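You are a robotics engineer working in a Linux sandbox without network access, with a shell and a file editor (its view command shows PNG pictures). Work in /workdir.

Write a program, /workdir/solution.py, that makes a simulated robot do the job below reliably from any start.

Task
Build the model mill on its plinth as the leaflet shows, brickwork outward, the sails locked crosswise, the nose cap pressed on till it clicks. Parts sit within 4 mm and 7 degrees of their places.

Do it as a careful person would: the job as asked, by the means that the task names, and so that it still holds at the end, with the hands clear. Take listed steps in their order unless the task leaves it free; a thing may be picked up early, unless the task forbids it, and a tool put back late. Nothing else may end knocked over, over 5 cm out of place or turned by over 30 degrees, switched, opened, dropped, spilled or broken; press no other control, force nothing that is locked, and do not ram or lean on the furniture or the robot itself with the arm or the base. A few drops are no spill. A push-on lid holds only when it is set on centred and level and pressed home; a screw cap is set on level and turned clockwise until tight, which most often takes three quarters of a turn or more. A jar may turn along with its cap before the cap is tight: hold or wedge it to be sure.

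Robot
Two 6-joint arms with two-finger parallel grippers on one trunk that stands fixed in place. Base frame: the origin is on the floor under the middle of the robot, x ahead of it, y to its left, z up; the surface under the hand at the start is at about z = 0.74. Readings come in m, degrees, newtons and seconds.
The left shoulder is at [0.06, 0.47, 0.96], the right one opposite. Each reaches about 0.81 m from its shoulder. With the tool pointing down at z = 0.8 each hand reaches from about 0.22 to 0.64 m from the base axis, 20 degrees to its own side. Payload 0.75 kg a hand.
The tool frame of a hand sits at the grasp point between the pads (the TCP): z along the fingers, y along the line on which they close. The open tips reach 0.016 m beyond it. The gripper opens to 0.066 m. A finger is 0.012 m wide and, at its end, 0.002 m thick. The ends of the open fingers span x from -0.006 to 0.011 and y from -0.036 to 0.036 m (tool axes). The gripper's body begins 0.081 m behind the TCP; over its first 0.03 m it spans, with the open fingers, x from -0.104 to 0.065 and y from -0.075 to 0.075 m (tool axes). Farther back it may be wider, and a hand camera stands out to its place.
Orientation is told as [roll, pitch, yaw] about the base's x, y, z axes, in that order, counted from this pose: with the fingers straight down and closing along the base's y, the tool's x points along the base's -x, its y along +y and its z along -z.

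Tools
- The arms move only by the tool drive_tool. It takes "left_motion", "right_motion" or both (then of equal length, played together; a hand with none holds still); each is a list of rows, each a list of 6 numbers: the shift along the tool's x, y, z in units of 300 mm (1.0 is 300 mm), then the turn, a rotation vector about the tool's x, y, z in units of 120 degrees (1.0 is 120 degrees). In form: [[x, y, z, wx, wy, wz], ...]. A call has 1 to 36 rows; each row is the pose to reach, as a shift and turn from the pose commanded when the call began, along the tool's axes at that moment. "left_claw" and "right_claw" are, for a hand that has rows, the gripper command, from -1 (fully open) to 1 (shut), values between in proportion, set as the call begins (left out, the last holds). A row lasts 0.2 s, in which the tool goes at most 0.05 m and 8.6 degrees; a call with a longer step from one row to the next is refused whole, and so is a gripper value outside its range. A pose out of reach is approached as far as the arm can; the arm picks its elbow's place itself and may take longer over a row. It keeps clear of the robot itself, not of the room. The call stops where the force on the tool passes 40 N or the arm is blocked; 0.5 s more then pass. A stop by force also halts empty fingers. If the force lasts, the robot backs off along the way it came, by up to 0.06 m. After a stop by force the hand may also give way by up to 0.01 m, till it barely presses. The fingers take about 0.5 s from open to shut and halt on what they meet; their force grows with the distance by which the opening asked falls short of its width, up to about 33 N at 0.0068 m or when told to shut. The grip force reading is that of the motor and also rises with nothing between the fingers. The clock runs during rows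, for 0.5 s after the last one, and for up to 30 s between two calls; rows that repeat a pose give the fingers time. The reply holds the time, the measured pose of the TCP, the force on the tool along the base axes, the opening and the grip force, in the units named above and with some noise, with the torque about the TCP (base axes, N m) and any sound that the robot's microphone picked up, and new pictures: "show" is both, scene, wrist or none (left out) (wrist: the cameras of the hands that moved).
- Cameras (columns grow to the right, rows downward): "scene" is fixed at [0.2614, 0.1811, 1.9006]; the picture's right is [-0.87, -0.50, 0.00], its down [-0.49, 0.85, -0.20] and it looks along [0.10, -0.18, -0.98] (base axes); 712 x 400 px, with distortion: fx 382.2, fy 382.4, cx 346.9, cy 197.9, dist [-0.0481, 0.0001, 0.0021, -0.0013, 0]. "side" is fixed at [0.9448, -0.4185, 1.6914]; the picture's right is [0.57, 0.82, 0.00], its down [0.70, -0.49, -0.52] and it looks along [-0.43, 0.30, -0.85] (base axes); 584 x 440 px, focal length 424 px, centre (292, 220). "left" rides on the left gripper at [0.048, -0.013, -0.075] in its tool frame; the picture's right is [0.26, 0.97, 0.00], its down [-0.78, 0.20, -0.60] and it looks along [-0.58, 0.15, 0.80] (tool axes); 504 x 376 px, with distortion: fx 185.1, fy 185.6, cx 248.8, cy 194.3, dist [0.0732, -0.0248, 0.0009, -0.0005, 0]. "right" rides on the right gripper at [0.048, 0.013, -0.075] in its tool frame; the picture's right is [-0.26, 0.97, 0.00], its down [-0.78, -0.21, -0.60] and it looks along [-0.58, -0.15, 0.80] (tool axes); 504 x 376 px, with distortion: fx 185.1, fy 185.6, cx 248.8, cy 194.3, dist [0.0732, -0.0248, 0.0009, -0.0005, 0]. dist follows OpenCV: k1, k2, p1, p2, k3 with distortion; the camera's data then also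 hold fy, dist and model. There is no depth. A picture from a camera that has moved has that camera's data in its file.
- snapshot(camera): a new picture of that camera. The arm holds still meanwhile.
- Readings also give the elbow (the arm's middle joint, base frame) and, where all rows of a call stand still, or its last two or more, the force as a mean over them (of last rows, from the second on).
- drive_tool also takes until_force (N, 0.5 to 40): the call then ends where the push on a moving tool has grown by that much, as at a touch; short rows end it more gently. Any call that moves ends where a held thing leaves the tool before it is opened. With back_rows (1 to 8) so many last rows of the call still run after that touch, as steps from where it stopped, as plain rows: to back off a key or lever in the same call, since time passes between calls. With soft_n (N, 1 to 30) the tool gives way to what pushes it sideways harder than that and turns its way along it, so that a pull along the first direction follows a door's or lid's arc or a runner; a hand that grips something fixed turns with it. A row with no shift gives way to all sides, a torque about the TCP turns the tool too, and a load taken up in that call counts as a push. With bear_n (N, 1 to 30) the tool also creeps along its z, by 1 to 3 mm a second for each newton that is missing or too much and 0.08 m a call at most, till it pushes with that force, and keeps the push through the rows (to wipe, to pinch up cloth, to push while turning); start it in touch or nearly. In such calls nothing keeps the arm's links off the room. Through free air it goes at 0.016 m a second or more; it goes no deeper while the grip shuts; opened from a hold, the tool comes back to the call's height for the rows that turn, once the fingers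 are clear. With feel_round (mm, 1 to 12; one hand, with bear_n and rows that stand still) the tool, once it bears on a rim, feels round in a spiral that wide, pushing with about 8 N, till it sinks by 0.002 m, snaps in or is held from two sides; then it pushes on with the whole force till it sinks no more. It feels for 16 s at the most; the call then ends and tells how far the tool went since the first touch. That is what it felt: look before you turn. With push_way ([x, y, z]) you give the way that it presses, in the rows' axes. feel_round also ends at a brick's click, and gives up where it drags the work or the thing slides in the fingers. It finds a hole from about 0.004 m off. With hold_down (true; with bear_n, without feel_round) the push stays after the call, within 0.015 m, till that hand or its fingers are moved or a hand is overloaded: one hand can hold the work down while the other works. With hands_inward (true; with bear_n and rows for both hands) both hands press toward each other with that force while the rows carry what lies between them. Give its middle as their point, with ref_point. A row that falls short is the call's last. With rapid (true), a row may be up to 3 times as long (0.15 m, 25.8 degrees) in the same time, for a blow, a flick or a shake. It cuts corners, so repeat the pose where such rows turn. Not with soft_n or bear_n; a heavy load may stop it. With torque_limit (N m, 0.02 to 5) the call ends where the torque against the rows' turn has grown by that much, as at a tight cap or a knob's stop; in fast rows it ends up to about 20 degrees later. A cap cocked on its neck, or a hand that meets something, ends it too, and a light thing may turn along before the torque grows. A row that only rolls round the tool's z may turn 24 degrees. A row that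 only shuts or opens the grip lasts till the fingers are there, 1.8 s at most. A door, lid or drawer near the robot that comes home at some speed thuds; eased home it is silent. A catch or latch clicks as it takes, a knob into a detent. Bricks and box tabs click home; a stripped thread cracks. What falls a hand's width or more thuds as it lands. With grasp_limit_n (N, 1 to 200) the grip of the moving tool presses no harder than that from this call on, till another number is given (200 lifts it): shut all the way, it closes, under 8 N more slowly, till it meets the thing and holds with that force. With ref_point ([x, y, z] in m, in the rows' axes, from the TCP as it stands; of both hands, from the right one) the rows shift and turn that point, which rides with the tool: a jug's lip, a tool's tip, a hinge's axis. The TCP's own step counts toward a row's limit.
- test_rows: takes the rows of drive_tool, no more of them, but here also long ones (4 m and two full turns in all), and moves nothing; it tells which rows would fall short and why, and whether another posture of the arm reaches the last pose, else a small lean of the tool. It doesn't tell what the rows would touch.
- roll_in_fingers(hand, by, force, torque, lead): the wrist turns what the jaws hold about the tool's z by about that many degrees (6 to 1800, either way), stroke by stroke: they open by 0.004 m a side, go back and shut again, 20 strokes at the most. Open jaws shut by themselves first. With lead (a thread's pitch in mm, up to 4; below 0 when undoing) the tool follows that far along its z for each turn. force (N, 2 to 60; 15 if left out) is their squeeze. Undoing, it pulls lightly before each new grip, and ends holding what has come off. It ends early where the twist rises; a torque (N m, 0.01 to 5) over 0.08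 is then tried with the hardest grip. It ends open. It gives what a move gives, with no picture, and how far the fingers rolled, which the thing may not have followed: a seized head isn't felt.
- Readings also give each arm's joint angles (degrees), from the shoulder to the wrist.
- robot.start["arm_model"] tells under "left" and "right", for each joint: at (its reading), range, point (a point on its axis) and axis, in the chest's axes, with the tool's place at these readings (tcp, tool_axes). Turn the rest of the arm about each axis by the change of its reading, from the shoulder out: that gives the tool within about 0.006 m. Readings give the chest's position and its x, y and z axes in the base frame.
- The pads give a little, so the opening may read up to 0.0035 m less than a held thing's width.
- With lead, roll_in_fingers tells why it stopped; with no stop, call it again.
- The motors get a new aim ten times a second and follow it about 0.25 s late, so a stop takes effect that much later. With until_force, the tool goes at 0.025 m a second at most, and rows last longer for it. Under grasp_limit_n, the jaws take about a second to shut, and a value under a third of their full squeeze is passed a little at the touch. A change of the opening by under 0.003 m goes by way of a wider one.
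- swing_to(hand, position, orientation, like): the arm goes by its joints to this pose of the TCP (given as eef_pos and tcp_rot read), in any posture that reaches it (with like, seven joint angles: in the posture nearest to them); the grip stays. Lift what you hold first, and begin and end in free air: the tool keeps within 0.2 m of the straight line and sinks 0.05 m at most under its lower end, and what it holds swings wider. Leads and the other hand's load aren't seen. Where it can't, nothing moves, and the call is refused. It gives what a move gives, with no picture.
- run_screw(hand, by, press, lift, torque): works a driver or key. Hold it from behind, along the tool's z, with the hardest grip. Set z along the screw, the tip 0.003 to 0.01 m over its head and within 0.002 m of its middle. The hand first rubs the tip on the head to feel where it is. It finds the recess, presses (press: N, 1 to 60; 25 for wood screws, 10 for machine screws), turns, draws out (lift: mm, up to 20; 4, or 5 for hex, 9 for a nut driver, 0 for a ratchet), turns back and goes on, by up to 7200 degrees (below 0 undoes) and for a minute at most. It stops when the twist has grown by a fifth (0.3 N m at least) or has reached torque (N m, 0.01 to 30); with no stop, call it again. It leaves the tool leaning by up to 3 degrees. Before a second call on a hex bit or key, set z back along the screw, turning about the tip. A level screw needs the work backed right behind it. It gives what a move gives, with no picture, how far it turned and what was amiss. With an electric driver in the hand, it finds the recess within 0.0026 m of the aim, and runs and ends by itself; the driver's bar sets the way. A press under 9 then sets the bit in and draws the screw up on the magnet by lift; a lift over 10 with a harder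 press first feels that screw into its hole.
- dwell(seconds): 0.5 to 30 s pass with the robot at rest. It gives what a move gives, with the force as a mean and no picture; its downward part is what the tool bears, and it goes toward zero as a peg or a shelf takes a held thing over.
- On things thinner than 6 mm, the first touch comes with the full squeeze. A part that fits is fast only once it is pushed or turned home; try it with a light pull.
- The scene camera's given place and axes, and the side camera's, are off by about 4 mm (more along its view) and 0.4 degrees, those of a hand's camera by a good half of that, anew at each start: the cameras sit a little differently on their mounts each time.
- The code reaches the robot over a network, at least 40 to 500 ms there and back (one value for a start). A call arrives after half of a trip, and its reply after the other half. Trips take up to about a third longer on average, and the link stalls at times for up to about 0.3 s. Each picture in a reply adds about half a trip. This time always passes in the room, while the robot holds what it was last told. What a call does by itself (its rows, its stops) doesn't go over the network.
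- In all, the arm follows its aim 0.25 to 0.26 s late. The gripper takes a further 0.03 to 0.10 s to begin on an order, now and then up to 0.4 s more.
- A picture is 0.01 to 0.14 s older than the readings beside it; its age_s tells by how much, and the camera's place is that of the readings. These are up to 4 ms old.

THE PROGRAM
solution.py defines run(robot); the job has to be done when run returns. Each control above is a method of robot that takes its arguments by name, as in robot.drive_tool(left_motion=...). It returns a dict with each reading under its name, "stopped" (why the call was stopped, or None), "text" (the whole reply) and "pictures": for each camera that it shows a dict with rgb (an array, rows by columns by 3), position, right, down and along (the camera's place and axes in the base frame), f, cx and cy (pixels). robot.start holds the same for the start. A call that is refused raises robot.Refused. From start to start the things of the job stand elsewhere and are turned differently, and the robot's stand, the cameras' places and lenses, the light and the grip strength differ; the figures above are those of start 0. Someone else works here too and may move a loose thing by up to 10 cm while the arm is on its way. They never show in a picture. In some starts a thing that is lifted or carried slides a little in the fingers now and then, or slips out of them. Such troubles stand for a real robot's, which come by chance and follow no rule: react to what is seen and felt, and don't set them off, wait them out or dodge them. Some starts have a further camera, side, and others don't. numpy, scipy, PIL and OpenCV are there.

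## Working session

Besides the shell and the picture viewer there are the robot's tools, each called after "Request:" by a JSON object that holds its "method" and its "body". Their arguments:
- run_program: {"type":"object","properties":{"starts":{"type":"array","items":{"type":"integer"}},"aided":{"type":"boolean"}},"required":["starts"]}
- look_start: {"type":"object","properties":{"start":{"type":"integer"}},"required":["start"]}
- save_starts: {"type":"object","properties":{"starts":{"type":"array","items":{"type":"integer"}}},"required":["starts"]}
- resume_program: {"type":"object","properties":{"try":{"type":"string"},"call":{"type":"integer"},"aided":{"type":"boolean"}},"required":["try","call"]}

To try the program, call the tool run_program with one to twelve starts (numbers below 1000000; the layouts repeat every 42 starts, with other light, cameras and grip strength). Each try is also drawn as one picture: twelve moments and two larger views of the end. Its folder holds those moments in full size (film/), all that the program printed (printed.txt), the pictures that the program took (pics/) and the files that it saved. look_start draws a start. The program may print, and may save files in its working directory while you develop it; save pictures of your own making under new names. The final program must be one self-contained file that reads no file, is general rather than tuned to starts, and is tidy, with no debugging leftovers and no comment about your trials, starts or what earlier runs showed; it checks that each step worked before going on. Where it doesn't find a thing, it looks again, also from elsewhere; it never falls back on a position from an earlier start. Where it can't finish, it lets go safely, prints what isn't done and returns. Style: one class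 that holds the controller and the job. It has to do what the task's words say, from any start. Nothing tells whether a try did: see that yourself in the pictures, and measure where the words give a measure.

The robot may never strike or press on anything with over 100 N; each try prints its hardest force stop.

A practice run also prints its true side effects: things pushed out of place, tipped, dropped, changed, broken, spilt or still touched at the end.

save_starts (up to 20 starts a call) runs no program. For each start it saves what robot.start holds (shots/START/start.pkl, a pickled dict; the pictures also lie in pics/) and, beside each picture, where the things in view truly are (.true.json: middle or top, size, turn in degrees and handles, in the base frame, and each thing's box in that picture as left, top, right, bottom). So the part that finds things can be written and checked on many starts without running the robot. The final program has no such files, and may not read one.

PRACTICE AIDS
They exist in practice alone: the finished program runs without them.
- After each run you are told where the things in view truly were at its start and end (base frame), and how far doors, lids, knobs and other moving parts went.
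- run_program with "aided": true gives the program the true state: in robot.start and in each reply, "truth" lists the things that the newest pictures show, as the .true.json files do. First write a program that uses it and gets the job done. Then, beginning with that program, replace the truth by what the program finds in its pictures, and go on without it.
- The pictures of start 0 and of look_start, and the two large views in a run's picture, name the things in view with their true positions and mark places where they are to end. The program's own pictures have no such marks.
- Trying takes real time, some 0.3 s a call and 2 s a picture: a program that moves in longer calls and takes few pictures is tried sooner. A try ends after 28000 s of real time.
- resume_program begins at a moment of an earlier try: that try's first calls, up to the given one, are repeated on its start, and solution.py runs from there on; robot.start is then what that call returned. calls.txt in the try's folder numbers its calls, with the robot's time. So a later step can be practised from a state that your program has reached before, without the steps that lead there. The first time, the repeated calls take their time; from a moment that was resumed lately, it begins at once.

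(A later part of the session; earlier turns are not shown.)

```bash
cd /workdir; cat src/f_motion.py src/h_plan.py
```

```text
    # ------------------------------------------------------------ moving

    @staticmethod
    def postures(arm, tools):
        """The joint readings at which the tool truly has these poses."""
        return joints_for(0, inverse(arm.base.value) @ tools @ nudged(np.eye(4), -arm.play.value)) - arm.error

    @staticmethod
    def arm_balls(arm, joints, gap, load=np.zeros((0, 4))):
        frames = [arm.base.value @ frame for frame in joint_frames(0, joints + arm.error)]
        joined = np.stack([frames[k][..., :3, 3] for k in (0, 2, 3)], -2)
        centres = LIMBS[:, :3] @ joined
        limbs = np.concatenate([centres, np.broadcast_to(LIMBS[:, 3:], centres.shape[:-1] + (1,))], -1)
        return np.concatenate([hand_at(frames[-1], gap, load), limbs], -2)

    @staticmethod
    def load_balls(arm):
        skin = carry(arm.load.value, arm.load.model.skin) if arm.load else np.zeros((0, 3))
        return np.c_[skin, np.full(len(skin), 2 * MM)]

    def clearance(self, balls, ignoring=(), enough=15 * MM, furniture=True):
        """For each set of balls, the room left to the things and the furniture."""
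        flat = balls.reshape(-1, 4)
        gaps = np.full(len(flat), enough)
        low, high = (flat[:, :3] - flat[:, 3:]).min(0), (flat[:, :3] + flat[:, 3:]).max(0)
        for model, frame in self.room * furniture + [(thing.model, self.where(thing)) for thing in self.things() if thing not in ignoring]:
            centre = carry(frame, model.centre)
            if np.linalg.norm(centre - np.clip(centre, low, high)) < model.radius + enough:
                gaps = np.minimum(gaps, gaps_to(model, frame, flat, enough))
        return gaps.reshape(balls.shape[:-1]).min(-1)

    def arm_clearance(self, arm, postures, enough=15 * MM):
        """The room that the arm has in these postures, with what it holds and with the other arm where it is."""
        other = self.other(arm)
        balls = self.arm_balls(arm, postures, arm.gap, self.load_balls(arm))
        return np.minimum(self.clearance(balls, [arm.load], enough), least_gap(balls, self.arm_balls(other, other.joints, other.gap)))

    def send(self, arm, aims, **options):
        """Plays commanded poses as rows; gives the last reply."""
        poses = [arm.commanded]
        for aim in aims:
            start, (distance, angle) = poses[-1], apart(poses[-1], aim)
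            count = int(max(distance / 0.048, angle / (8.3 * DEG))) + 1
            poses += [nudged(start, twist_between(start, aim) * (k + 1) / count) for k in range(count)]
        poses = poses[1:]
        while poses:
            rows = [twist_between(arm.commanded, aim) / spread(300, 120) for aim in poses[:36]]
            rows = list(itertools.takewhile(lambda row: np.abs(row).max() < 1, rows))
            reply = self.robot.drive_tool(**{f"{arm.name}_motion": np.array(rows).tolist()}, **options)
            arm.commanded, poses = poses[len(rows) - 1], poses[len(rows):]
            self.note(reply)
            if reply["stopped"]:
                arm.commanded, arm.lost_aim = arm.reading, True
            self.check_hold(arm)
            if reply["stopped"]:
                raise Trouble(f"the {arm.name} arm was stopped: {reply['stopped']}")
        return reply

    def check_hold(self, arm):
        thing = arm.load
        if thing and arm.gap < EMPTY_GAP:
            self.hand_to(thing, None)
            thing.known = False
            raise Trouble(f"the {thing.name} left the {arm.name} hand")

    @staticmethod
    def aim_for(arm, posture, way=0, force=np.zeros(3)):
        """The pose to command for a posture: it makes up for the droop, leads each joint by its friction
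        the way it is to turn, and adds what presses the tool with the given force."""
        frames = joint_frames(arm.shoulder, posture)
        torques = weight_torques(frames)
        friction = np.array([0.25, 0.22 + 0.077 * abs(torques[1]), 0.48, 0.15, 0.15, 0.3]) * DEG
        pressing = GIVE * (force @ frames[-1][:3, :3] @ tool_rates(frames)[:3])
        aim = posture - DROOP * torques + friction * way + pressing + arm.bias
        return joint_frames(arm.shoulder, np.minimum(aim, FARTHEST_AIM))[-1]

    def follow(self, arm, postures, forces=np.zeros(3)):
        """Goes through the postures, pushing with the given forces, and comes to rest in the last."""
        if not np.isfinite(postures).all():
            raise Trouble(f"the {arm.name} arm does not reach that far")
        ways = np.clip(np.diff(postures, axis=0, prepend=[arm.joints]) / (0.04 * DEG), -1, 1)
        aims = [self.aim_for(arm, *row) for row in zip(postures, ways, np.broadcast_to(forces, (len(ways), 3)))]
        return self.send(arm, aims + [aims[-1], self.aim_for(arm, postures[-1])])

    def glide(self, arm, goal, step=15 * MM):
        """Moves the tool in a straight line."""
        (distance, angle), twist = apart(arm.tool, goal), twist_between(arm.tool, goal)
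        count = int(max(distance / step, angle / (5 * DEG))) + 1
        return self.follow(arm, self.postures(arm, np.array([nudged(arm.tool, twist * (k + 1) / count) for k in range(count)])))

    def settle(self, arm, goal, within, lenient=np.zeros(3)):
        """Brings the tool to a pose through free air, learning by how much each joint misses its aim.
        A miss counts less along the lenient direction."""
        for _ in range(4):
            miss = carry(goal, PINCH) - carry(arm.tool, PINCH)
            if np.linalg.norm(miss - 0.7 * lenient * (miss @ lenient)) < within and apart(arm.tool, goal)[1] < within / 0.05:
                break
            self.glide(arm, goal)
            arm.bias = np.clip(arm.bias + 0.2 * (self.postures(arm, goal) - arm.joints), -DEG, DEG)

    def regain_aim(self, arm):
        """Rows count from the commanded pose, which a stop leaves unsure; a swing to the spot sets it anew."""
        aim = self.aim_for(arm, arm.joints)
        turn = Rotation.from_matrix(aim[:3, :3] @ POINTING_DOWN).as_euler("xyz", degrees=True)
        try:
            self.note(self.robot.swing_to(hand=arm.name, position=aim[:3, 3].tolist(), orientation=turn.tolist()))
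            arm.commanded, arm.lost_aim = aim, False
        except self.robot.Refused:
            arm.lost_aim = True

    def set_gap(self, arm, gap):
        if gap < WIDEST or arm.gap < WIDEST - MM:
            self.send(arm, [arm.commanded], **{f"{arm.name}_claw": float(np.clip(1 - 2 * gap / WIDEST, -1, 1))})

    @staticmethod
    def path_through(corners, step, turn):
        """Postures along straight lines between postures, so close that the tool shifts and turns by no more than given."""
        path = []
        for start, end in zip(corners, corners[1:]):
            tools = joint_frames(0, np.linspace(start, end, 5))[-1]
            count = int(4 * np.max([np.divide(apart(a, b), (step, turn)) for a, b in zip(tools, tools[1:])])) + 1
            path += list(np.linspace(start, end, max(count, int(np.abs(end - start).max() / (2 * turn)) + 1) + 1)[1:])

    def detours(self, arm, paths):
        """Ways to prolong one of the paths: raising the arm, drawing the hand back, then whatever chance offers."""
        def raised(posture, degrees):
            return posture - np.eye(6)[1] * degrees * DEG

        def drawn(posture, shift):
            return joints_for(0, joint_frames(0, posture)[-1] @ pose(shift))

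        yield from ((paths[0], raised(paths[0][0], degrees)) for degrees in (4, 12))
        yield paths[0], drawn(paths[0][0], -Z * 45 * MM)
        yield paths[-1], raised(paths[-1][-1], 15)
        while True:
            path = paths[self.random.integers(len(paths))]
            yield path, np.r_[arm.home[:3], path[-1][3:]]
            yield path, drawn(path[-1], self.random.normal(-15 * Z, 30) * MM)
            yield path, raised(path[-1], 5) + self.random.normal(0, [6, 6, 12, 12, 15, 25]) * DEG

    def route(self, arm, goal):
        """Corners of a free path to a posture, or None; near its ends it may be as close to things as they are."""
        ends = np.array([arm.joints, goal])
        places, rooms = joint_frames(0, ends)[-1][:, :3, 3], self.arm_clearance(arm, ends)
        rooms = np.minimum(rooms - 2 * MM, 0.55 * rooms)

        def is_free(*corners):
            path = self.path_through(corners, 8 * MM, 4 * DEG)
            ramps = rooms + 0.15 * np.linalg.norm(joint_frames(0, path)[-1][:, None, :3, 3] - places, axis=2)
            return (self.arm_clearance(arm, path) > np.minimum(ramps.min(1), 12 * MM)).all()

        if is_free(*ends):
            return list(ends)
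        trees = [[[end]] for end in ends]
        growths = [self.detours(arm, tree) for tree in trees]
        for side in (0, 1) * 80:
            path, via = next(growths[side])
            via = np.clip(via, LOWEST, HIGHEST)
            if np.isfinite(via).all() and is_free(path[-1], via):
                trees[side].append(path + [via])
                for mate in trees[1 - side][-3:]:
                    if is_free(via, mate[-1]):
                        return (path + [via] + mate[::-1])[::1 - 2 * side]
        return None

    def travel(self, arm, goal, may_ask=True):
        """Goes to a posture on a free path; the other arm may be asked to make way."""
        other = self.other(arm)
        if not np.isfinite(goal).all():
            raise Trouble(f"the {arm.name} arm does not reach that far")
        room = least_gap(self.arm_balls(arm, goal, arm.gap), self.arm_balls(other, other.joints, other.gap))
        corners = room > 0 and self.route(arm, goal)
        if not corners and may_ask and not other.load:
            self.go_home(other)
            corners = self.route(arm, goal)
        if not corners:
            raise Trouble(f"the {arm.name} arm has no free way")
        self.take_route(arm, corners)

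    def take_route(self, arm, corners):
        path = np.vstack([arm.joints, self.path_through(corners, 28 * MM if arm.load else 38 * MM, 7 * DEG)])
        self.follow(arm, np.vstack([path[:2].mean(0), path[1:-1], 0.3 * path[-2] + 0.7 * path[-1], path[-1]]))
        arm.bias = arm.bias * 0.6
        if arm.load:
            self.unsettle(arm.load, spread(0.6, 1.5))
        if arm.lost_aim and self.arm_clearance(arm, arm.joints) > 10 * MM:
            self.regain_aim(arm)

    def go_home(self, arm):
        if np.abs(arm.joints - arm.home)[:3].max() > 5 * DEG:
            self.travel(arm, np.r_[arm.home[:5], np.clip(arm.joints[5], -1.5, 1.5)], may_ask=False)

    def face(self, arm, point, distances, dislike, clear_of=None):
        """Points the hand's camera at a point; `dislike` prices the directions from there to the camera."""
        slopes, bearings, rolls, distances = (grid.ravel()[:, None] for grid in np.meshgrid(
            np.arange(5, 90, 16) * DEG, np.arange(0, 360, 20) * DEG, np.arange(0, 360, 45) * DEG, distances))
        level = np.cos(bearings) * X + np.sin(bearings) * Y
        back, across = np.cos(slopes) * level + np.sin(slopes) * Z, np.cross(Z, level)
        tools = frames_of(point + back * distances, across * np.cos(rolls) + np.cross(back, across) * np.sin(rolls), -back)
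        tools = shifted(tools, tools[:, :3, 0] * (0.25 * distances - 25 * MM))
        postures, eyes = self.postures(arm, tools), (tools @ arm.camera.value)[:, :3, 3]
        costs = posture_cost(postures) + np.abs(postures - arm.joints) @ EFFORT + dislike(unit(eyes - point)) + 15 * distances[:, 0]
        order = np.argsort(costs)[:np.isfinite(costs).sum()]
        for batch in np.array_split(order, len(order) // 60 + 1)[:12] if len(order) else ():
            fine = self.arm_clearance(arm, postures[batch]) > 12 * MM
            if clear_of is not None:
                fine &= least_gap(self.arm_balls(arm, postures[batch], arm.gap), clear_of) > 20 * MM
            for k in batch[fine][:8]:
                near = [point + unit(eyes[k] - point) * 25 * MM]
                hidden = any(hides(thing.model, thing.value, eyes[k], np.array(near))[0] for thing in self.things() if not thing.holder)
                corners = not hidden and self.route(arm, postures[k])
                if corners:
                    self.take_route(arm, corners)
                    return True
        return False
    # ------------------------------------------------------------ planning

    def step_named(self, name):
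        return next(step for step in self.steps if step.name == name)

    def seat(self, step):
        """Where the step's part belongs; the light sail goes crosswise to the dark one, however that has turned."""
        base = self.where(self.built[step.base]) if step.base in self.built else self.seat(self.step_named(step.base))
        seat = base @ step.seat
        if step.name == "light sail" and "dark sail" in self.built:
            return frames_of(seat[:3, 3], -self.built["dark sail"].value[:3, 0], seat[:3, 2])
        return seat

    def way_out(self, thing):
        """The shift that frees a part from where it lies, or from a seat in which it sits amiss."""
        for step in self.steps:
            if step.model is thing.model and step.base in self.built:
                x, y, z = carry(inverse(self.seat(step)), self.middle(thing)) - thing.model.centre
                if np.hypot(x, y) < 6 * MM and -5 * MM < z < thing.model.entry:
                    return self.seat(step)[:3, 2] * (thing.model.entry + HOVER - z)
        return Z * LIFT

    def reach_costs(self, arm, thing, tools, widths, way):
        """The cost of having the hand on the thing at these poses, with room to back off and to shift the given way."""
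        postures = self.postures(arm, np.array([tools, tools @ pose(-Z * STANDOFF), shifted(tools, way / 2), shifted(tools, way)]))
        costs = posture_cost(postures).max(0) + 0.4 * (1 + tools[..., 2, 2]) + 0.2 * np.abs(postures[0, ..., 3])
        fine = np.isfinite(costs) & (np.ptp(postures, axis=0).max(-1) < 50 * DEG)
        costs[~fine] = np.inf
        costs += self.failures * self.random.random(costs.shape)
        if fine.any():
            balls = self.arm_balls(arm, postures[:, fine], opening(np.broadcast_to(widths, fine.shape)[fine]))
            costs[fine] += crowding(self.clearance(balls[..., None, :], [thing], 24 * MM), balls).max(0)
        return costs

    def seating_costs(self, arm, step, thing, tools, widths):
        seat = self.seat(step)
        return self.reach_costs(arm, thing, seat @ thing.model.likenesses[:, None] @ tools, widths, seat[:3, 2] * (thing.model.entry + HOVER))

    def costs_to_go(self, step, thing, changes, parking=False):
        """For each arm and grasp, the cost of seating the thing with at most so many changes of grasp."""
        model, grasps = thing.model, grasps_of(thing.model)
        costs = np.array([self.seating_costs(arm, step, thing, grasps.tools, grasps.widths).min(0) for arm in self.arms])
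        costs += grasps.costs
        if changes and grasps.passing is None:
            grasps.passing = np.array([passing_costs(model, *grasp).min(0) for grasp in zip(grasps.tools, grasps.widths)])
            grasps.down, grasps.up = (next(laying_costs(model, grasps.tools, grasps.widths, down)) for down in (True, False))
        for _ in range(changes):
            by_laying = (grasps.down.min(1) + (grasps.up.min(1) + costs.min(0)).min(1, keepdims=True)).min(0)
            costs = np.minimum(np.minimum(costs, by_laying), (grasps.passing + costs[::-1, None]).min(2))
        return np.array([by_laying] * 2) if parking else costs

    def cheapest_pick(self, things, to_go):
        """The best way to take up one of the like things: cost, thing, arm and grasp (tool's pose, width, slant)."""
        likenesses, grasps = things[0].model.likenesses, grasps_of(things[0].model)
        best = np.inf, None, None, None
        for (how, extras), thing, (arm, more) in itertools.product(zip(MAKESHIFTS, grasps.extras), things, zip(self.arms, to_go)):
            costs = extras + grasps.costs + more
            worth = costs < best[0]
            if worth.any():
                tools, widths = makeshift(likenesses[:, None] @ grasps.tools, grasps.widths, *how)[:, worth], grasps.widths[worth]
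                costs = costs[worth] + self.reach_costs(arm, thing, self.where(thing) @ tools, widths, self.way_out(thing))
                index = np.unravel_index(costs.argmin(), costs.shape)
                if costs[index] < best[0]:
                    best = costs[index], thing, arm, (tools[index], widths[index[1]], how[0])
        return best

    def choose_pick(self, step, things, parking=False):
        best = (np.inf,) if parking else self.cheapest_pick(things, self.costs_to_go(step, things[0], 0))
        if best[0] > PASSING + 2:
            best = self.cheapest_pick(things, self.costs_to_go(step, things[0], 3, parking))
        if best[1] is None:
            raise Trouble(f"no grasp was found for the {step.name}")
        self.plan_cost = best[0], 0  # DEV
        return best[1:]

    @contextlib.contextmanager
    def with_mill_before(self, step, without=()):
        """Plans as if the mill stood as it will when the step's turn comes, and the given things were gone."""
        room, gone = self.room, [thing for thing in without if thing.known]
        self.room = room + [(earlier.model, self.seat(earlier)) for earlier in self.steps[:self.steps.index(step)]]
        for thing in gone:
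            thing.known = False
        try:
            yield
        finally:
            self.room = room
            for thing in gone:
                thing.known = True

    def gets_hemmed_in(self, step, thing):
        """Whether the growing mill will make it hard to take the thing from where it lies."""
        earlier = self.parts[:self.steps.index(step)]
        with self.with_mill_before(step, earlier):
            later = self.cheapest_pick([thing], (0, 0))[0]
        with self.with_mill_before(self.steps[0], earlier):
            return later > 6 and later > self.cheapest_pick([thing], (0, 0))[0] + 4

    def free_spots(self, thing):
        """Places on the mat with room for the thing, the nearer ones first."""
        reach = MAT_HALF - thing.model.radius - 15 * MM
        spots = carry(self.mat.value, level_grid(*zip(-reach, reach), 15 * MM).reshape(-1, 3))
        patch = level_grid(*[span(2 * thing.model.radius + 20 * MM)] * 2, 8 * MM).reshape(-1, 3) + Z * 6 * MM
        patch = patch[np.linalg.norm(patch, axis=1) < thing.model.radius + 12 * MM]
        spots = spots[self.clearance(np.insert(spots[:, None] + patch, 3, 0, 2), [thing]) > 5 * MM]
        chosen = []
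        for spot in spots[np.argsort(np.linalg.norm(spots[:, :2] - [0.3, 0], axis=1))]:
            if all(np.linalg.norm(spot - other) > 50 * MM for other in chosen):
                chosen.append(spot)
        return np.reshape(chosen[:20], (-1, 3))

    def cheapest_change(self, thing, costs, leaving, taking, way):
        """The best of the poses at which one grasp leaves the thing and one of those priced in `costs` takes it:
        cost, pose, and the new grasp."""
        giver, grasps, best = thing.holder, grasps_of(thing.model), (np.inf, None, None)
        giving = self.reach_costs(giver, thing, leaving @ inverse(thing.value), giver.width, way)
        leaving, taking, giving = leaving[giving < 6], taking[giving < 6], giving[giving < 6]
        for index in zip(*np.unravel_index(np.argsort(costs, None)[:30 * bool(len(giving))], costs.shape)):
            if costs[index] + giving.min() + 1.5 < best[0]:
                tool, width = thing.model.likenesses[index[1]] @ grasps.tools[index[2]], grasps.widths[index[2]]
                both = costs[index] + giving + self.reach_costs(self.arms[index[0]], thing, taking @ tool, width, way)
                if both.min() < best[0]:
                    best = both.min(), leaving[both.argmin()], (tool, width, 0)
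        return best

    def choose_change(self, step, thing, parking=False):
        """How to get a better grasp on a held thing: the cost, its pose for the change, and the other hand's
        grasp on it there, or None if it is to be laid down."""
        model, grasps, giver = thing.model, grasps_of(thing.model), thing.holder
        held, to_go = inverse(thing.value), self.costs_to_go(step, thing, 2)[:, None]
        passing, best = passing_costs(model, held, giver.width) + to_go, (np.inf, None, None)
        passing[self.arms.index(giver)] = np.inf
        if np.isfinite(passing.min()) and not parking:
            frames = centred_at(model, carry(self.mat.value, MEETING_PLACES), Rotation.random(400, 0).as_matrix())
            best = self.cheapest_change(thing, passing, frames, frames, 0 * Z)
        downs, ups = laying_costs(model, held[None], giver.width, True)
        laying = [down.min() + up + grasps.costs + to_go for down, up in zip(downs, grasps.up)]
        for k in np.argsort([costs.min() for costs in laying]):
            if laying[k].min() < best[0]:
                likeness, spots, rest = downs[k].argmin(), self.free_spots(thing), model.rests[k]
                flat, tilted = (rest @ tilt @ model.likenesses[likeness, :3, :3]
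                                for tilt in (np.eye(3), turn_onto(ups[k, likeness, 0], rest[2])))
                hand = (hand_at(shifted(held, -model.centre), opening(giver.width)) @ np.r_[tilted[2], -1]).min()
                low, high = (-((model.corners - model.centre) @ turn[2]).min() for turn in (flat, tilted))
                high = np.clip(MM - hand, high, high + LET_FALL + 2 * MM)
                leaving = centred_at(model, spots + Z * high, spins(24)[:, :3, :3] @ tilted)
                taking = centred_at(model, spots + Z * (low + 2 * MM), spins(24)[:, :3, :3] @ flat)
                cost, frame, _ = self.cheapest_change(thing, laying[k], leaving, taking, Z * LIFT)
                best = min(best, (cost, frame, None), key=lambda choice: choice[0])
        return best
```

```bash
cd /workdir; cat src/i_job.py src/z_end.py
```

```text
    # ------------------------------------------------------------ handling

    def relabel(self, thing, likeness):
        """Takes a like-looking turn of the thing for its pose."""
        self.redefine(thing, thing.value @ likeness, adjoint(inverse(likeness)) @ self.rates(thing))

    def make_room(self, arm, tools):
        """Sends the other arm home if it is near where this one is to work; gives the balls of that space."""
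        other = self.other(arm)
        space = self.arm_balls(arm, self.postures(arm, np.array(tools)), WIDEST, self.load_balls(arm)).reshape(-1, 4)
        if not least_gap(self.arm_balls(other, other.joints, other.gap), space) > 20 * MM:
            self.go_home(other)
        return space

    def inspect(self, thing):
        """Looks at a loose part from two sides and works out anew how it lies."""
        spot, views, seen_from = self.middle(thing), [], np.zeros(3)
        distances = np.array([0.06, 0.1, 0.15]) + thing.model.radius
        for arm in sorted(self.arms * 2, key=lambda arm: np.linalg.norm(arm.shoulder - spot)):
            if len(views) < 2 and self.face(arm, spot, distances, lambda ways: 8 * (ways[:, 2] - 0.75) ** 2 + 6 * (ways @ seen_from) ** 2):
                views.append(self.look(arm.camera))
                seen_from = unit(views[-1].pose[:3, 3] - spot)
        if views:
            score, frame = max(self.judge(thing, thing.value, spread(2, 4), views), self.identify(thing, spot, views), key=lambda choice: choice[0])
            self.inspected = score, views, thing.value  # DEV
            if score < SURE - 0.05:
                thing.known = False
                thing.false_spots.append(spot)
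                raise Trouble(f"the {thing.name} is not where it was seen")
            self.put(thing, frame, spread(1.5, 2))
            self.study_again(views, thing)

    def close_on(self, arm, thing, tool, width, gap=0):
        """Brings the open hand onto a thing, guided by its camera, and closes it."""
        def goal(back):
            return self.where(thing) @ tool @ pose(-Z * back)

        arm.width = width
        self.set_gap(arm, opening(width))
        self.travel(arm, self.postures(arm, goal(STANDOFF)))
        arm.way_back, planned = arm.tool, goal(0)
        for back, within in ((STANDOFF / 2, 2 * MM), (0, 2 * MM), (0, 1.2 * MM)):
            score = self.look(arm.camera, thing).scores.get(thing, 1)
            if back and score < SURE - 0.05 or apart(planned, goal(0))[0] > 8 * MM:
                thing.doubts += 1
                raise Trouble(f"the {thing.name} is not where the hand is")
            self.settle(arm, goal(back), within)
        self.set_gap(arm, gap)
        self.gripped = arm.gap  # DEV
        if not max(width - 5 * MM, EMPTY_GAP) < arm.gap < width + 8 * MM:
            thing.doubts += 1
            raise Trouble(f"the fingers missed the {thing.name}")

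    def take(self, arm, thing, grasp):
        """Takes a thing from where it lies, or from the other hand."""
        tool, width, slant = grasp
        giver, way_out = thing.holder, self.way_out(thing)
        if not giver:
            self.make_room(arm, [thing.value @ tool @ pose(-Z * back) for back in (0, STANDOFF)])
        self.close_on(arm, thing, tool, width)
        self.hand_to(thing, arm)
        arm.way_back = None
        if giver:
            self.let_go(giver)
        else:
            self.draw_out(arm, way_out)
        self.take_stock(arm, slant)

    def draw_out(self, arm, way):
        """Frees the held thing; if it does not follow a light pull, it is let go again."""
        start, thing = arm.tool, arm.load
        for length in (12 * MM, 20 * MM) if self.in_holder(thing) else ():
            self.glide(arm, shifted(start, unit(way) * length), 5 * MM)
            risen = (arm.tool - start)[:3, 3] @ unit(way)
            if risen < length - 9 * MM:
                self.let_go(arm)
                raise Trouble(f"the {thing.name} sticks in its holder")
            if risen > length - 2 * MM:
                break
        self.glide(arm, shifted(start, way), 6 * MM)
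        self.unsettle_mat(0.7)

    def take_stock(self, arm, slant):
        """Finds how the thing sits in the fingers, which centre it and may have turned it square."""
        thing, view = arm.load, self.snapshot(arm.camera)
        self.unsettle(thing, spread(1.2, np.array([2 + abs(slant) / DEG / 4, 3, 2])) / SLIDING)
        if slant:
            squared = pose(PINCH - Z * arm.width * abs(np.sin(slant)) / 2)
            guesses = [squared @ pose(turn=X * slant * share) @ inverse(squared) @ thing.value for share in (0, 0.5, 1)]
            thing.value = max(guesses, key=lambda guess: self.judge(thing, arm.tool @ guess, spread(1.5, 3), [view])[0])
        self.study(view, thing)

    def let_go(self, arm):
        """Eases off, opens the fingers and draws the hand back."""
        self.follow(arm, [arm.joints])
        if arm.load:
            self.hand_to(arm.load, None)
        arm.way_back = arm.tool @ pose(-Z * STANDOFF)
        self.back_off(arm)

    def back_off(self, arm):
        """Goes back the way the hand came, as far as that is within reach."""
        if not arm.load:
            self.set_gap(arm, opening(arm.width))
        twist, arm.way_back = twist_between(arm.tool, arm.way_back), None
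        postures = self.postures(arm, np.array([nudged(arm.tool, twist * share) for share in np.linspace(0, 1, 6)[1:]]))
        self.follow(arm, [*postures[np.isfinite(postures).all(1)]] or [arm.joints])

    def look_on(self, arm, point, thing, space=None):
        """Turns the camera of a free hand on the broad side of what the other hand holds, or is about to seat."""
        frame = self.where(thing)
        threading = thing.model.entry and abs(frame[2, 2]) < 0.3 and space is not None

        def dislike(ways):
            if threading:
                return 8 * (ways[:, 2] - 0.3) ** 2 + 10 * (ways @ frame[:3, 2] + 0.45) ** 2
            return 8 * (ways[:, 2] - 0.4) ** 2 - 4 * np.abs(ways @ thing.holder.tool[:3, 1])

        self.set_gap(arm, WIDEST)
        return self.face(arm, point, np.array([0.07, 0.1, 0.15]) + min(thing.model.radius, 50 * MM), dislike, space)

    def change_grasp(self, thing, frame, taking):
        """Hands the thing over at the given pose, or else lays it down there."""
        arm = thing.holder
        goal = frame @ inverse(thing.value)
        self.go_home(self.other(arm))
        self.travel(arm, self.postures(arm, goal if taking else shifted(goal, Z * LIFT)))
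        self.look(arm.camera, thing)
        if taking:
            if self.look_on(self.other(arm), self.middle(thing), thing):
                self.unsettle(thing, SLACKS[1])
                self.look(self.other(arm).camera, thing)
            self.take(self.other(arm), thing, taking)
        else:
            arm.way_back = arm.tool
            self.glide(arm, frame @ inverse(thing.value), 6 * MM)
            self.let_go(arm)
            self.put(thing, come_to_rest(thing.model, frame, lambda points: self.ground(points, thing)), spread(3, 5))

    def in_holder(self, thing):
        return any(np.linalg.norm(carry(self.mat.value @ holder, thing.model.centre) - self.middle(thing)) < 5 * MM for holder in thing.holders)

    def loose_parts(self, step):
        return [thing for thing in self.parts if thing.model is step.model and thing not in self.built.values()]

    def pick_up(self, step, parking=False):
        things = self.loose_parts(step)
        if not any(thing.known for thing in things):
            self.search(things[0])
        things = [thing for thing in things if thing.known]
        for thing in things:
            if thing.doubts or not self.in_holder(thing):
                self.inspect(thing)
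        thing, arm, grasp = self.choose_pick(step, things, parking)
        self.take(arm, thing, grasp)
        return thing

    def fetch(self, step):
        """Gets the step's part into a hand that can seat it."""
        for _ in range(8):
            thing = self.arms[0].load or self.arms[1].load or self.pick_up(step)
            arm = thing.holder
            costs = self.seating_costs(arm, step, thing, inverse(thing.value)[None], arm.width)
            change = self.choose_change(step, thing) if costs.min() > PASSING + 2 else (np.inf,)
            if change[0] + 1 < costs.min():
                self.change_grasp(thing, *change[1:])
            elif np.isfinite(costs.min()):
                self.relabel(thing, inverse(step.model.likenesses[costs.argmin()]))
                return thing
        raise Trouble(f"the {step.name} cannot be seated as it is held")

    def park(self, thing):
        """Lays a held part down where it can be had when its turn comes."""
        step = self.steps[self.parts.index(thing)]
        with self.with_mill_before(step):
            _, frame, _ = self.choose_change(step, thing, parking=True)
        if frame is None:
            raise Trouble(f"there is no room for the {thing.name}")
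        self.change_grasp(thing, frame, None)

    def look_ahead(self, step):
        """Checks on the loose parts that the pictures cast doubt on, and moves those that the mill would hem in."""
        for arm in self.arms:
            if arm.load and arm.load.model is step.model:
                return
            if arm.load:
                self.park(arm.load)
        for later, thing in zip(self.steps, self.parts):
            if thing.known and thing not in self.built.values() and thing.doubts > 2:
                with contextlib.suppress(Trouble):
                    self.inspect(thing)
                if not thing.known:
                    self.search(thing)
            if thing.known and thing.moves_left and self.steps.index(later) > self.steps.index(step):
                if not self.gets_hemmed_in(later, thing):
                    thing.moves_left = 0
                elif self.cheapest_pick([thing], self.costs_to_go(later, thing, 3, parking=True))[1]:
                    thing.moves_left -= 1
                    self.park(self.pick_up(later, parking=True))

    # ------------------------------------------------------------ the job

    def on_shaft(self, step):
        return self.seat(step)[2, 2] < 0.5

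    def misfit(self, step, thing):
        """The twist from the seat to the part; a turn about the shaft counts for the light sail alone."""
        seat, frame = self.seat(step), self.where(thing)
        if self.on_shaft(step) and step.name != "light sail":
            frame = pose(frame[:3, 3], turn_onto(seat[:3, 2], frame[:3, 2]) @ seat[:3, :3])
        return twist_between(seat, frame)

    @staticmethod
    def seating(work, height, lean=np.eye(4)):
        """The tool's pose that holds the part so far before its seat, where that was while nothing touched it."""
        return work.seat @ pose(Z * height) @ lean @ inverse(work.thing.value)

    def watch(self, work, cameras, touched=1.0):
        """Looks at the part and at what it is to sit on, which may have been rocked; tells whether it was seen."""
        bases = [self.built[work.step.base]] + [self.built["dark sail"] for _ in range(work.step.name == "light sail")]
        for part in self.built.values():
            self.unsettle(part, spread(0.25, 0.35) * touched * (1 + 3 * (part.freedom is THREADED)))
        self.unsettle(work.thing, spread(0.5, 1.2))
        return max(self.look(camera, *bases, work.thing).scores.get(work.thing, 0) for camera in cameras) > SURE

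    def rub(self, work, gate, depth, toward, vigour):
        """Presses the part lightly on the rim and circles, drifting toward its low corner, so that it slips in."""
        shares = np.linspace(0, 1, 1 + int(18 * vigour))[1:]
        ways = rotation(np.outer(np.arange(len(shares)) + self.random.uniform(0, 6), Z))[:, :, 0]
        shifts = (ways * 1.5 + np.outer(2 * shares - 1, toward)) * vigour * MM
        shifts[0, 2] = 2.5 * MM
        tools = [self.seating(work, gate.height - depth, pose(shift) @ self.leaning(gate, toward)) for shift in shifts]
        self.follow(work.arm, self.postures(work.arm, np.array(tools)), 0.5 * vigour * ways @ work.seat[:3, :3].T)

    @staticmethod
    def leaning(gate, toward):
        return pose(Z * gate.level, np.cross(Z, np.r_[gate.lean, 0] * toward)) @ pose(-Z * gate.level)

    def line_up(self, work, gate, lean):
        """Holds the part just before the gate, after a look at it there."""
        self.settle(work.arm, self.seating(work, gate.height + 5 * MM, lean), 2.5 * MM)
        self.watch(work, work.cameras)
        if gate.height == work.thing.model.entry:
            work.seat = self.seat(work.step)
        self.settle(work.arm, self.seating(work, gate.height + 2.5 * MM, lean), 0.8 * MM, work.seat[:3, 2])
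        self.report("lined", work)  # DEV

    def sunk(self, work, gate):
        """How far the part is seen to have gone through the gate."""
        self.watch(work, work.cameras[-1:] if not self.on_shaft(work.step) else work.cameras, 2)
        self.report("saw", work)  # DEV
        misfit = self.misfit(work.step, work.thing)
        return (gate.height - misfit[2]) * (np.linalg.norm(misfit[:2]) < 3.5 * MM)

    def pass_gate(self, work, gate):
        """Lines the part up and tries it lightly, again and again until it goes in."""
        toward = np.sign(carry(inverse(work.seat), work.arm.shoulder)) * np.r_[gate.lean > 0, 0]
        for attempt in range(8):
            aside = np.r_[self.random.normal(0, 0.1 * MM * attempt, 2), 0]
            self.line_up(work, gate, pose(aside - toward * MM) @ self.leaning(gate, toward))
            for push, depth in enumerate(np.array([3.5, 5.5, 7.5]) * MM):
                if gate.lean.any() or attempt and not self.on_shaft(work.step):
                    self.rub(work, gate, depth, toward * (push == 0), 0.4 if push else 1)
                else:
                    self.glide(work.arm, self.seating(work, gate.height - depth - MM, pose(aside)), 3 * MM)
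                self.report("pushed", work)  # DEV
                sunk = self.sunk(work, gate)
                if sunk > 3.5 * MM and (self.on_shaft(work.step) or abs(self.misfit(work.step, work.thing)[4]) < 3 * DEG):
                    return
                if sunk < (0.8 + push) * MM:
                    break
        raise Trouble(f"the {work.step.name} does not go in")

    def press_home(self, work):
        """Slides the part on, stretch by stretch, easing off whenever the mill comes along."""
        arm, stalls = work.arm, 0
        height = self.misfit(work.step, work.thing)[2]
        while stalls < 4:
            self.glide(arm, self.seating(work, max(height - 14 * MM / (1 + stalls), -(2 + stalls) * MM)), 3 * MM)
            self.watch(work, work.cameras[-1:], 2)
            self.report("home", work)  # DEV
            height, before = self.misfit(work.step, work.thing)[2], height
            if height < 2 * MM:
                return
            if height > before - 3 * MM:
                stalls += 1
                self.settle(arm, self.seating(work, height + MM), MM)

    def squeeze(self, arms, postures, forces, before):
        """Builds up a push with both hands at once; gives the reply."""
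        motions = {}
        for arm, posture, force, start in zip(arms, postures, forces, before):
            frames = joint_frames(0, posture)
            way = np.tanh(force @ frames[-1][:3, :3] @ tool_rates(frames)[:3] / 0.15) * bool(arm.load)
            aims = [self.aim_for(arm, posture, way * share, start + (force - start) * share) for share in (0.3, 0.6, 0.9, 1, 1, 1)]
            motions[f"{arm.name}_motion"] = [(twist_between(arm.commanded, aim) / spread(300, 120)).tolist() for aim in aims]
            arm.commanded = aims[-1]
        reply = self.robot.drive_tool(**motions)
        self.note(reply)
        if reply["stopped"]:
            for arm in arms:
                arm.commanded, arm.lost_aim = arm.reading, True
            raise Trouble(f"the hands were stopped: {reply['stopped']}")
        return reply

    def brace(self, arm):
        """Takes hold of the head by its tail and fantail."""
        head, other = self.built["head"], self.other(arm)
        ways = rotation(np.outer(np.arange(0, 360, 10) * DEG, Z)) @ X
        tools = np.vstack([frames_of(TAIL_GRIP, Z * side, ways) for side in (1, -1)]) @ pose(-PINCH)
        slants = np.array([0, -9, 9, -18, 18]) * DEG
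        tools = np.array([makeshift(tools, TAIL_HEIGHT, slant, 0) for slant in slants])
        costs = self.reach_costs(arm, head, head.value @ tools, TAIL_HEIGHT, 0 * Z) + (slants[:, None] / (12 * DEG)) ** 2
        fine = np.isfinite(costs)
        if fine.any():
            balls = self.arm_balls(arm, self.postures(arm, head.value @ tools[fine]), WIDEST)
            costs[fine] += 99 * (least_gap(balls, self.arm_balls(other, other.joints, other.gap)) < 10 * MM)
        if not costs.min() < 99:
            raise Trouble("the head cannot be held")
        self.close_on(arm, head, tools.reshape(-1, 4, 4)[costs.argmin()], TAIL_HEIGHT, TAIL_HEIGHT - 5 * MM)

    def click(self, work):
        """Presses the cap on, harder and harder until it clicks, while the other hand takes up the push."""
        arms, axis = [work.arm, self.other(work.arm)], work.seat[:3, 2]
        self.settle(work.arm, self.seating(work, self.misfit(work.step, work.thing)[2]), MM)
        self.brace(arms[1])
        postures, forces = [arm.joints for arm in arms], np.zeros((2, 3))
        for push in (2, 4, 6, 8, 11, 14, 17, 21, 25):
            forces, before = np.outer((-push, push), axis), forces
            clicked = "click" in self.squeeze(arms, postures, forces, before)["text"]
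            self.report(f"squeeze {push}", work)  # DEV
            if clicked or apart(work.arm.tool, self.seating(work, 0))[0] > 9 * MM:
                break
        self.squeeze(arms, postures, 0 * forces, forces)
        self.let_go(arms[1])
        return clicked

    def fit(self, step, thing):
        """Seats a held part while the other hand's camera looks on from the side."""
        arm, watcher, model = thing.holder, self.other(thing.holder), thing.model
        work = Record(step=step, thing=thing, arm=arm, seat=self.seat(step), cameras=[arm.camera])
        hover, home = (self.seating(work, height) for height in (model.entry + HOVER, 0))
        space = self.make_room(arm, [hover, home, home @ pose(-Z * STANDOFF)])
        self.travel(arm, self.postures(arm, hover))
        arm.way_back = arm.tool
        if self.look_on(watcher, carry(work.seat, Z * model.entry), thing, space):
            work.cameras.append(watcher.camera)
        self.unsettle(thing, SLACKS[1] / 2)
        self.watch(work, work.cameras[::-1])
        work.seat = self.seat(step)
        for gate in model.gates:
            self.pass_gate(work, gate)
        self.press_home(work)
        if step is self.steps[-1]:
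            self.clicked = self.click(work)
        self.let_go(arm)
        self.unsettle(thing, spread(1, 1 + 2 * self.on_shaft(step)))
        seen = self.watch(work, work.cameras, 2)
        self.report("left", work)  # DEV
        if not seen or np.linalg.norm((self.misfit(step, thing) / spread(3.5, 7)).reshape(2, 3), axis=1).max() > 1:
            raise Trouble(f"the {step.name} does not sit in its place")
        self.built[step.name], thing.base, thing.freedom = thing, self.built[step.base], THREADED if self.on_shaft(step) else 1

    def recover(self, trouble):
        """Draws the hands back from whatever they were at, an empty one first."""
        print(f"Trying again, as {trouble}.")
        self.unsettle_mat(3)
        for arm in sorted(self.arms, key=lambda arm: bool(arm.load)):
            with contextlib.suppress(Trouble):
                if arm.way_back is not None:
                    self.back_off(arm)

    def attempt(self, action, tries):
        for self.failures in range(tries):
            try:
                action()
                return True
            except (Trouble, self.robot.Refused) as trouble:
                self.recover(trouble)
        return False

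    def add(self, step):
        self.look_ahead(step)
        self.fit(step, self.fetch(step))

    def build(self):
        if self.attempt(self.survey, 3):
            for step in self.steps:
                if not self.attempt(lambda: self.add(step), 10):
                    break
        for arm in self.arms:
            self.attempt(lambda: self.go_home(arm), 3)


def run(robot):
    MillBuilder(robot).build()
```

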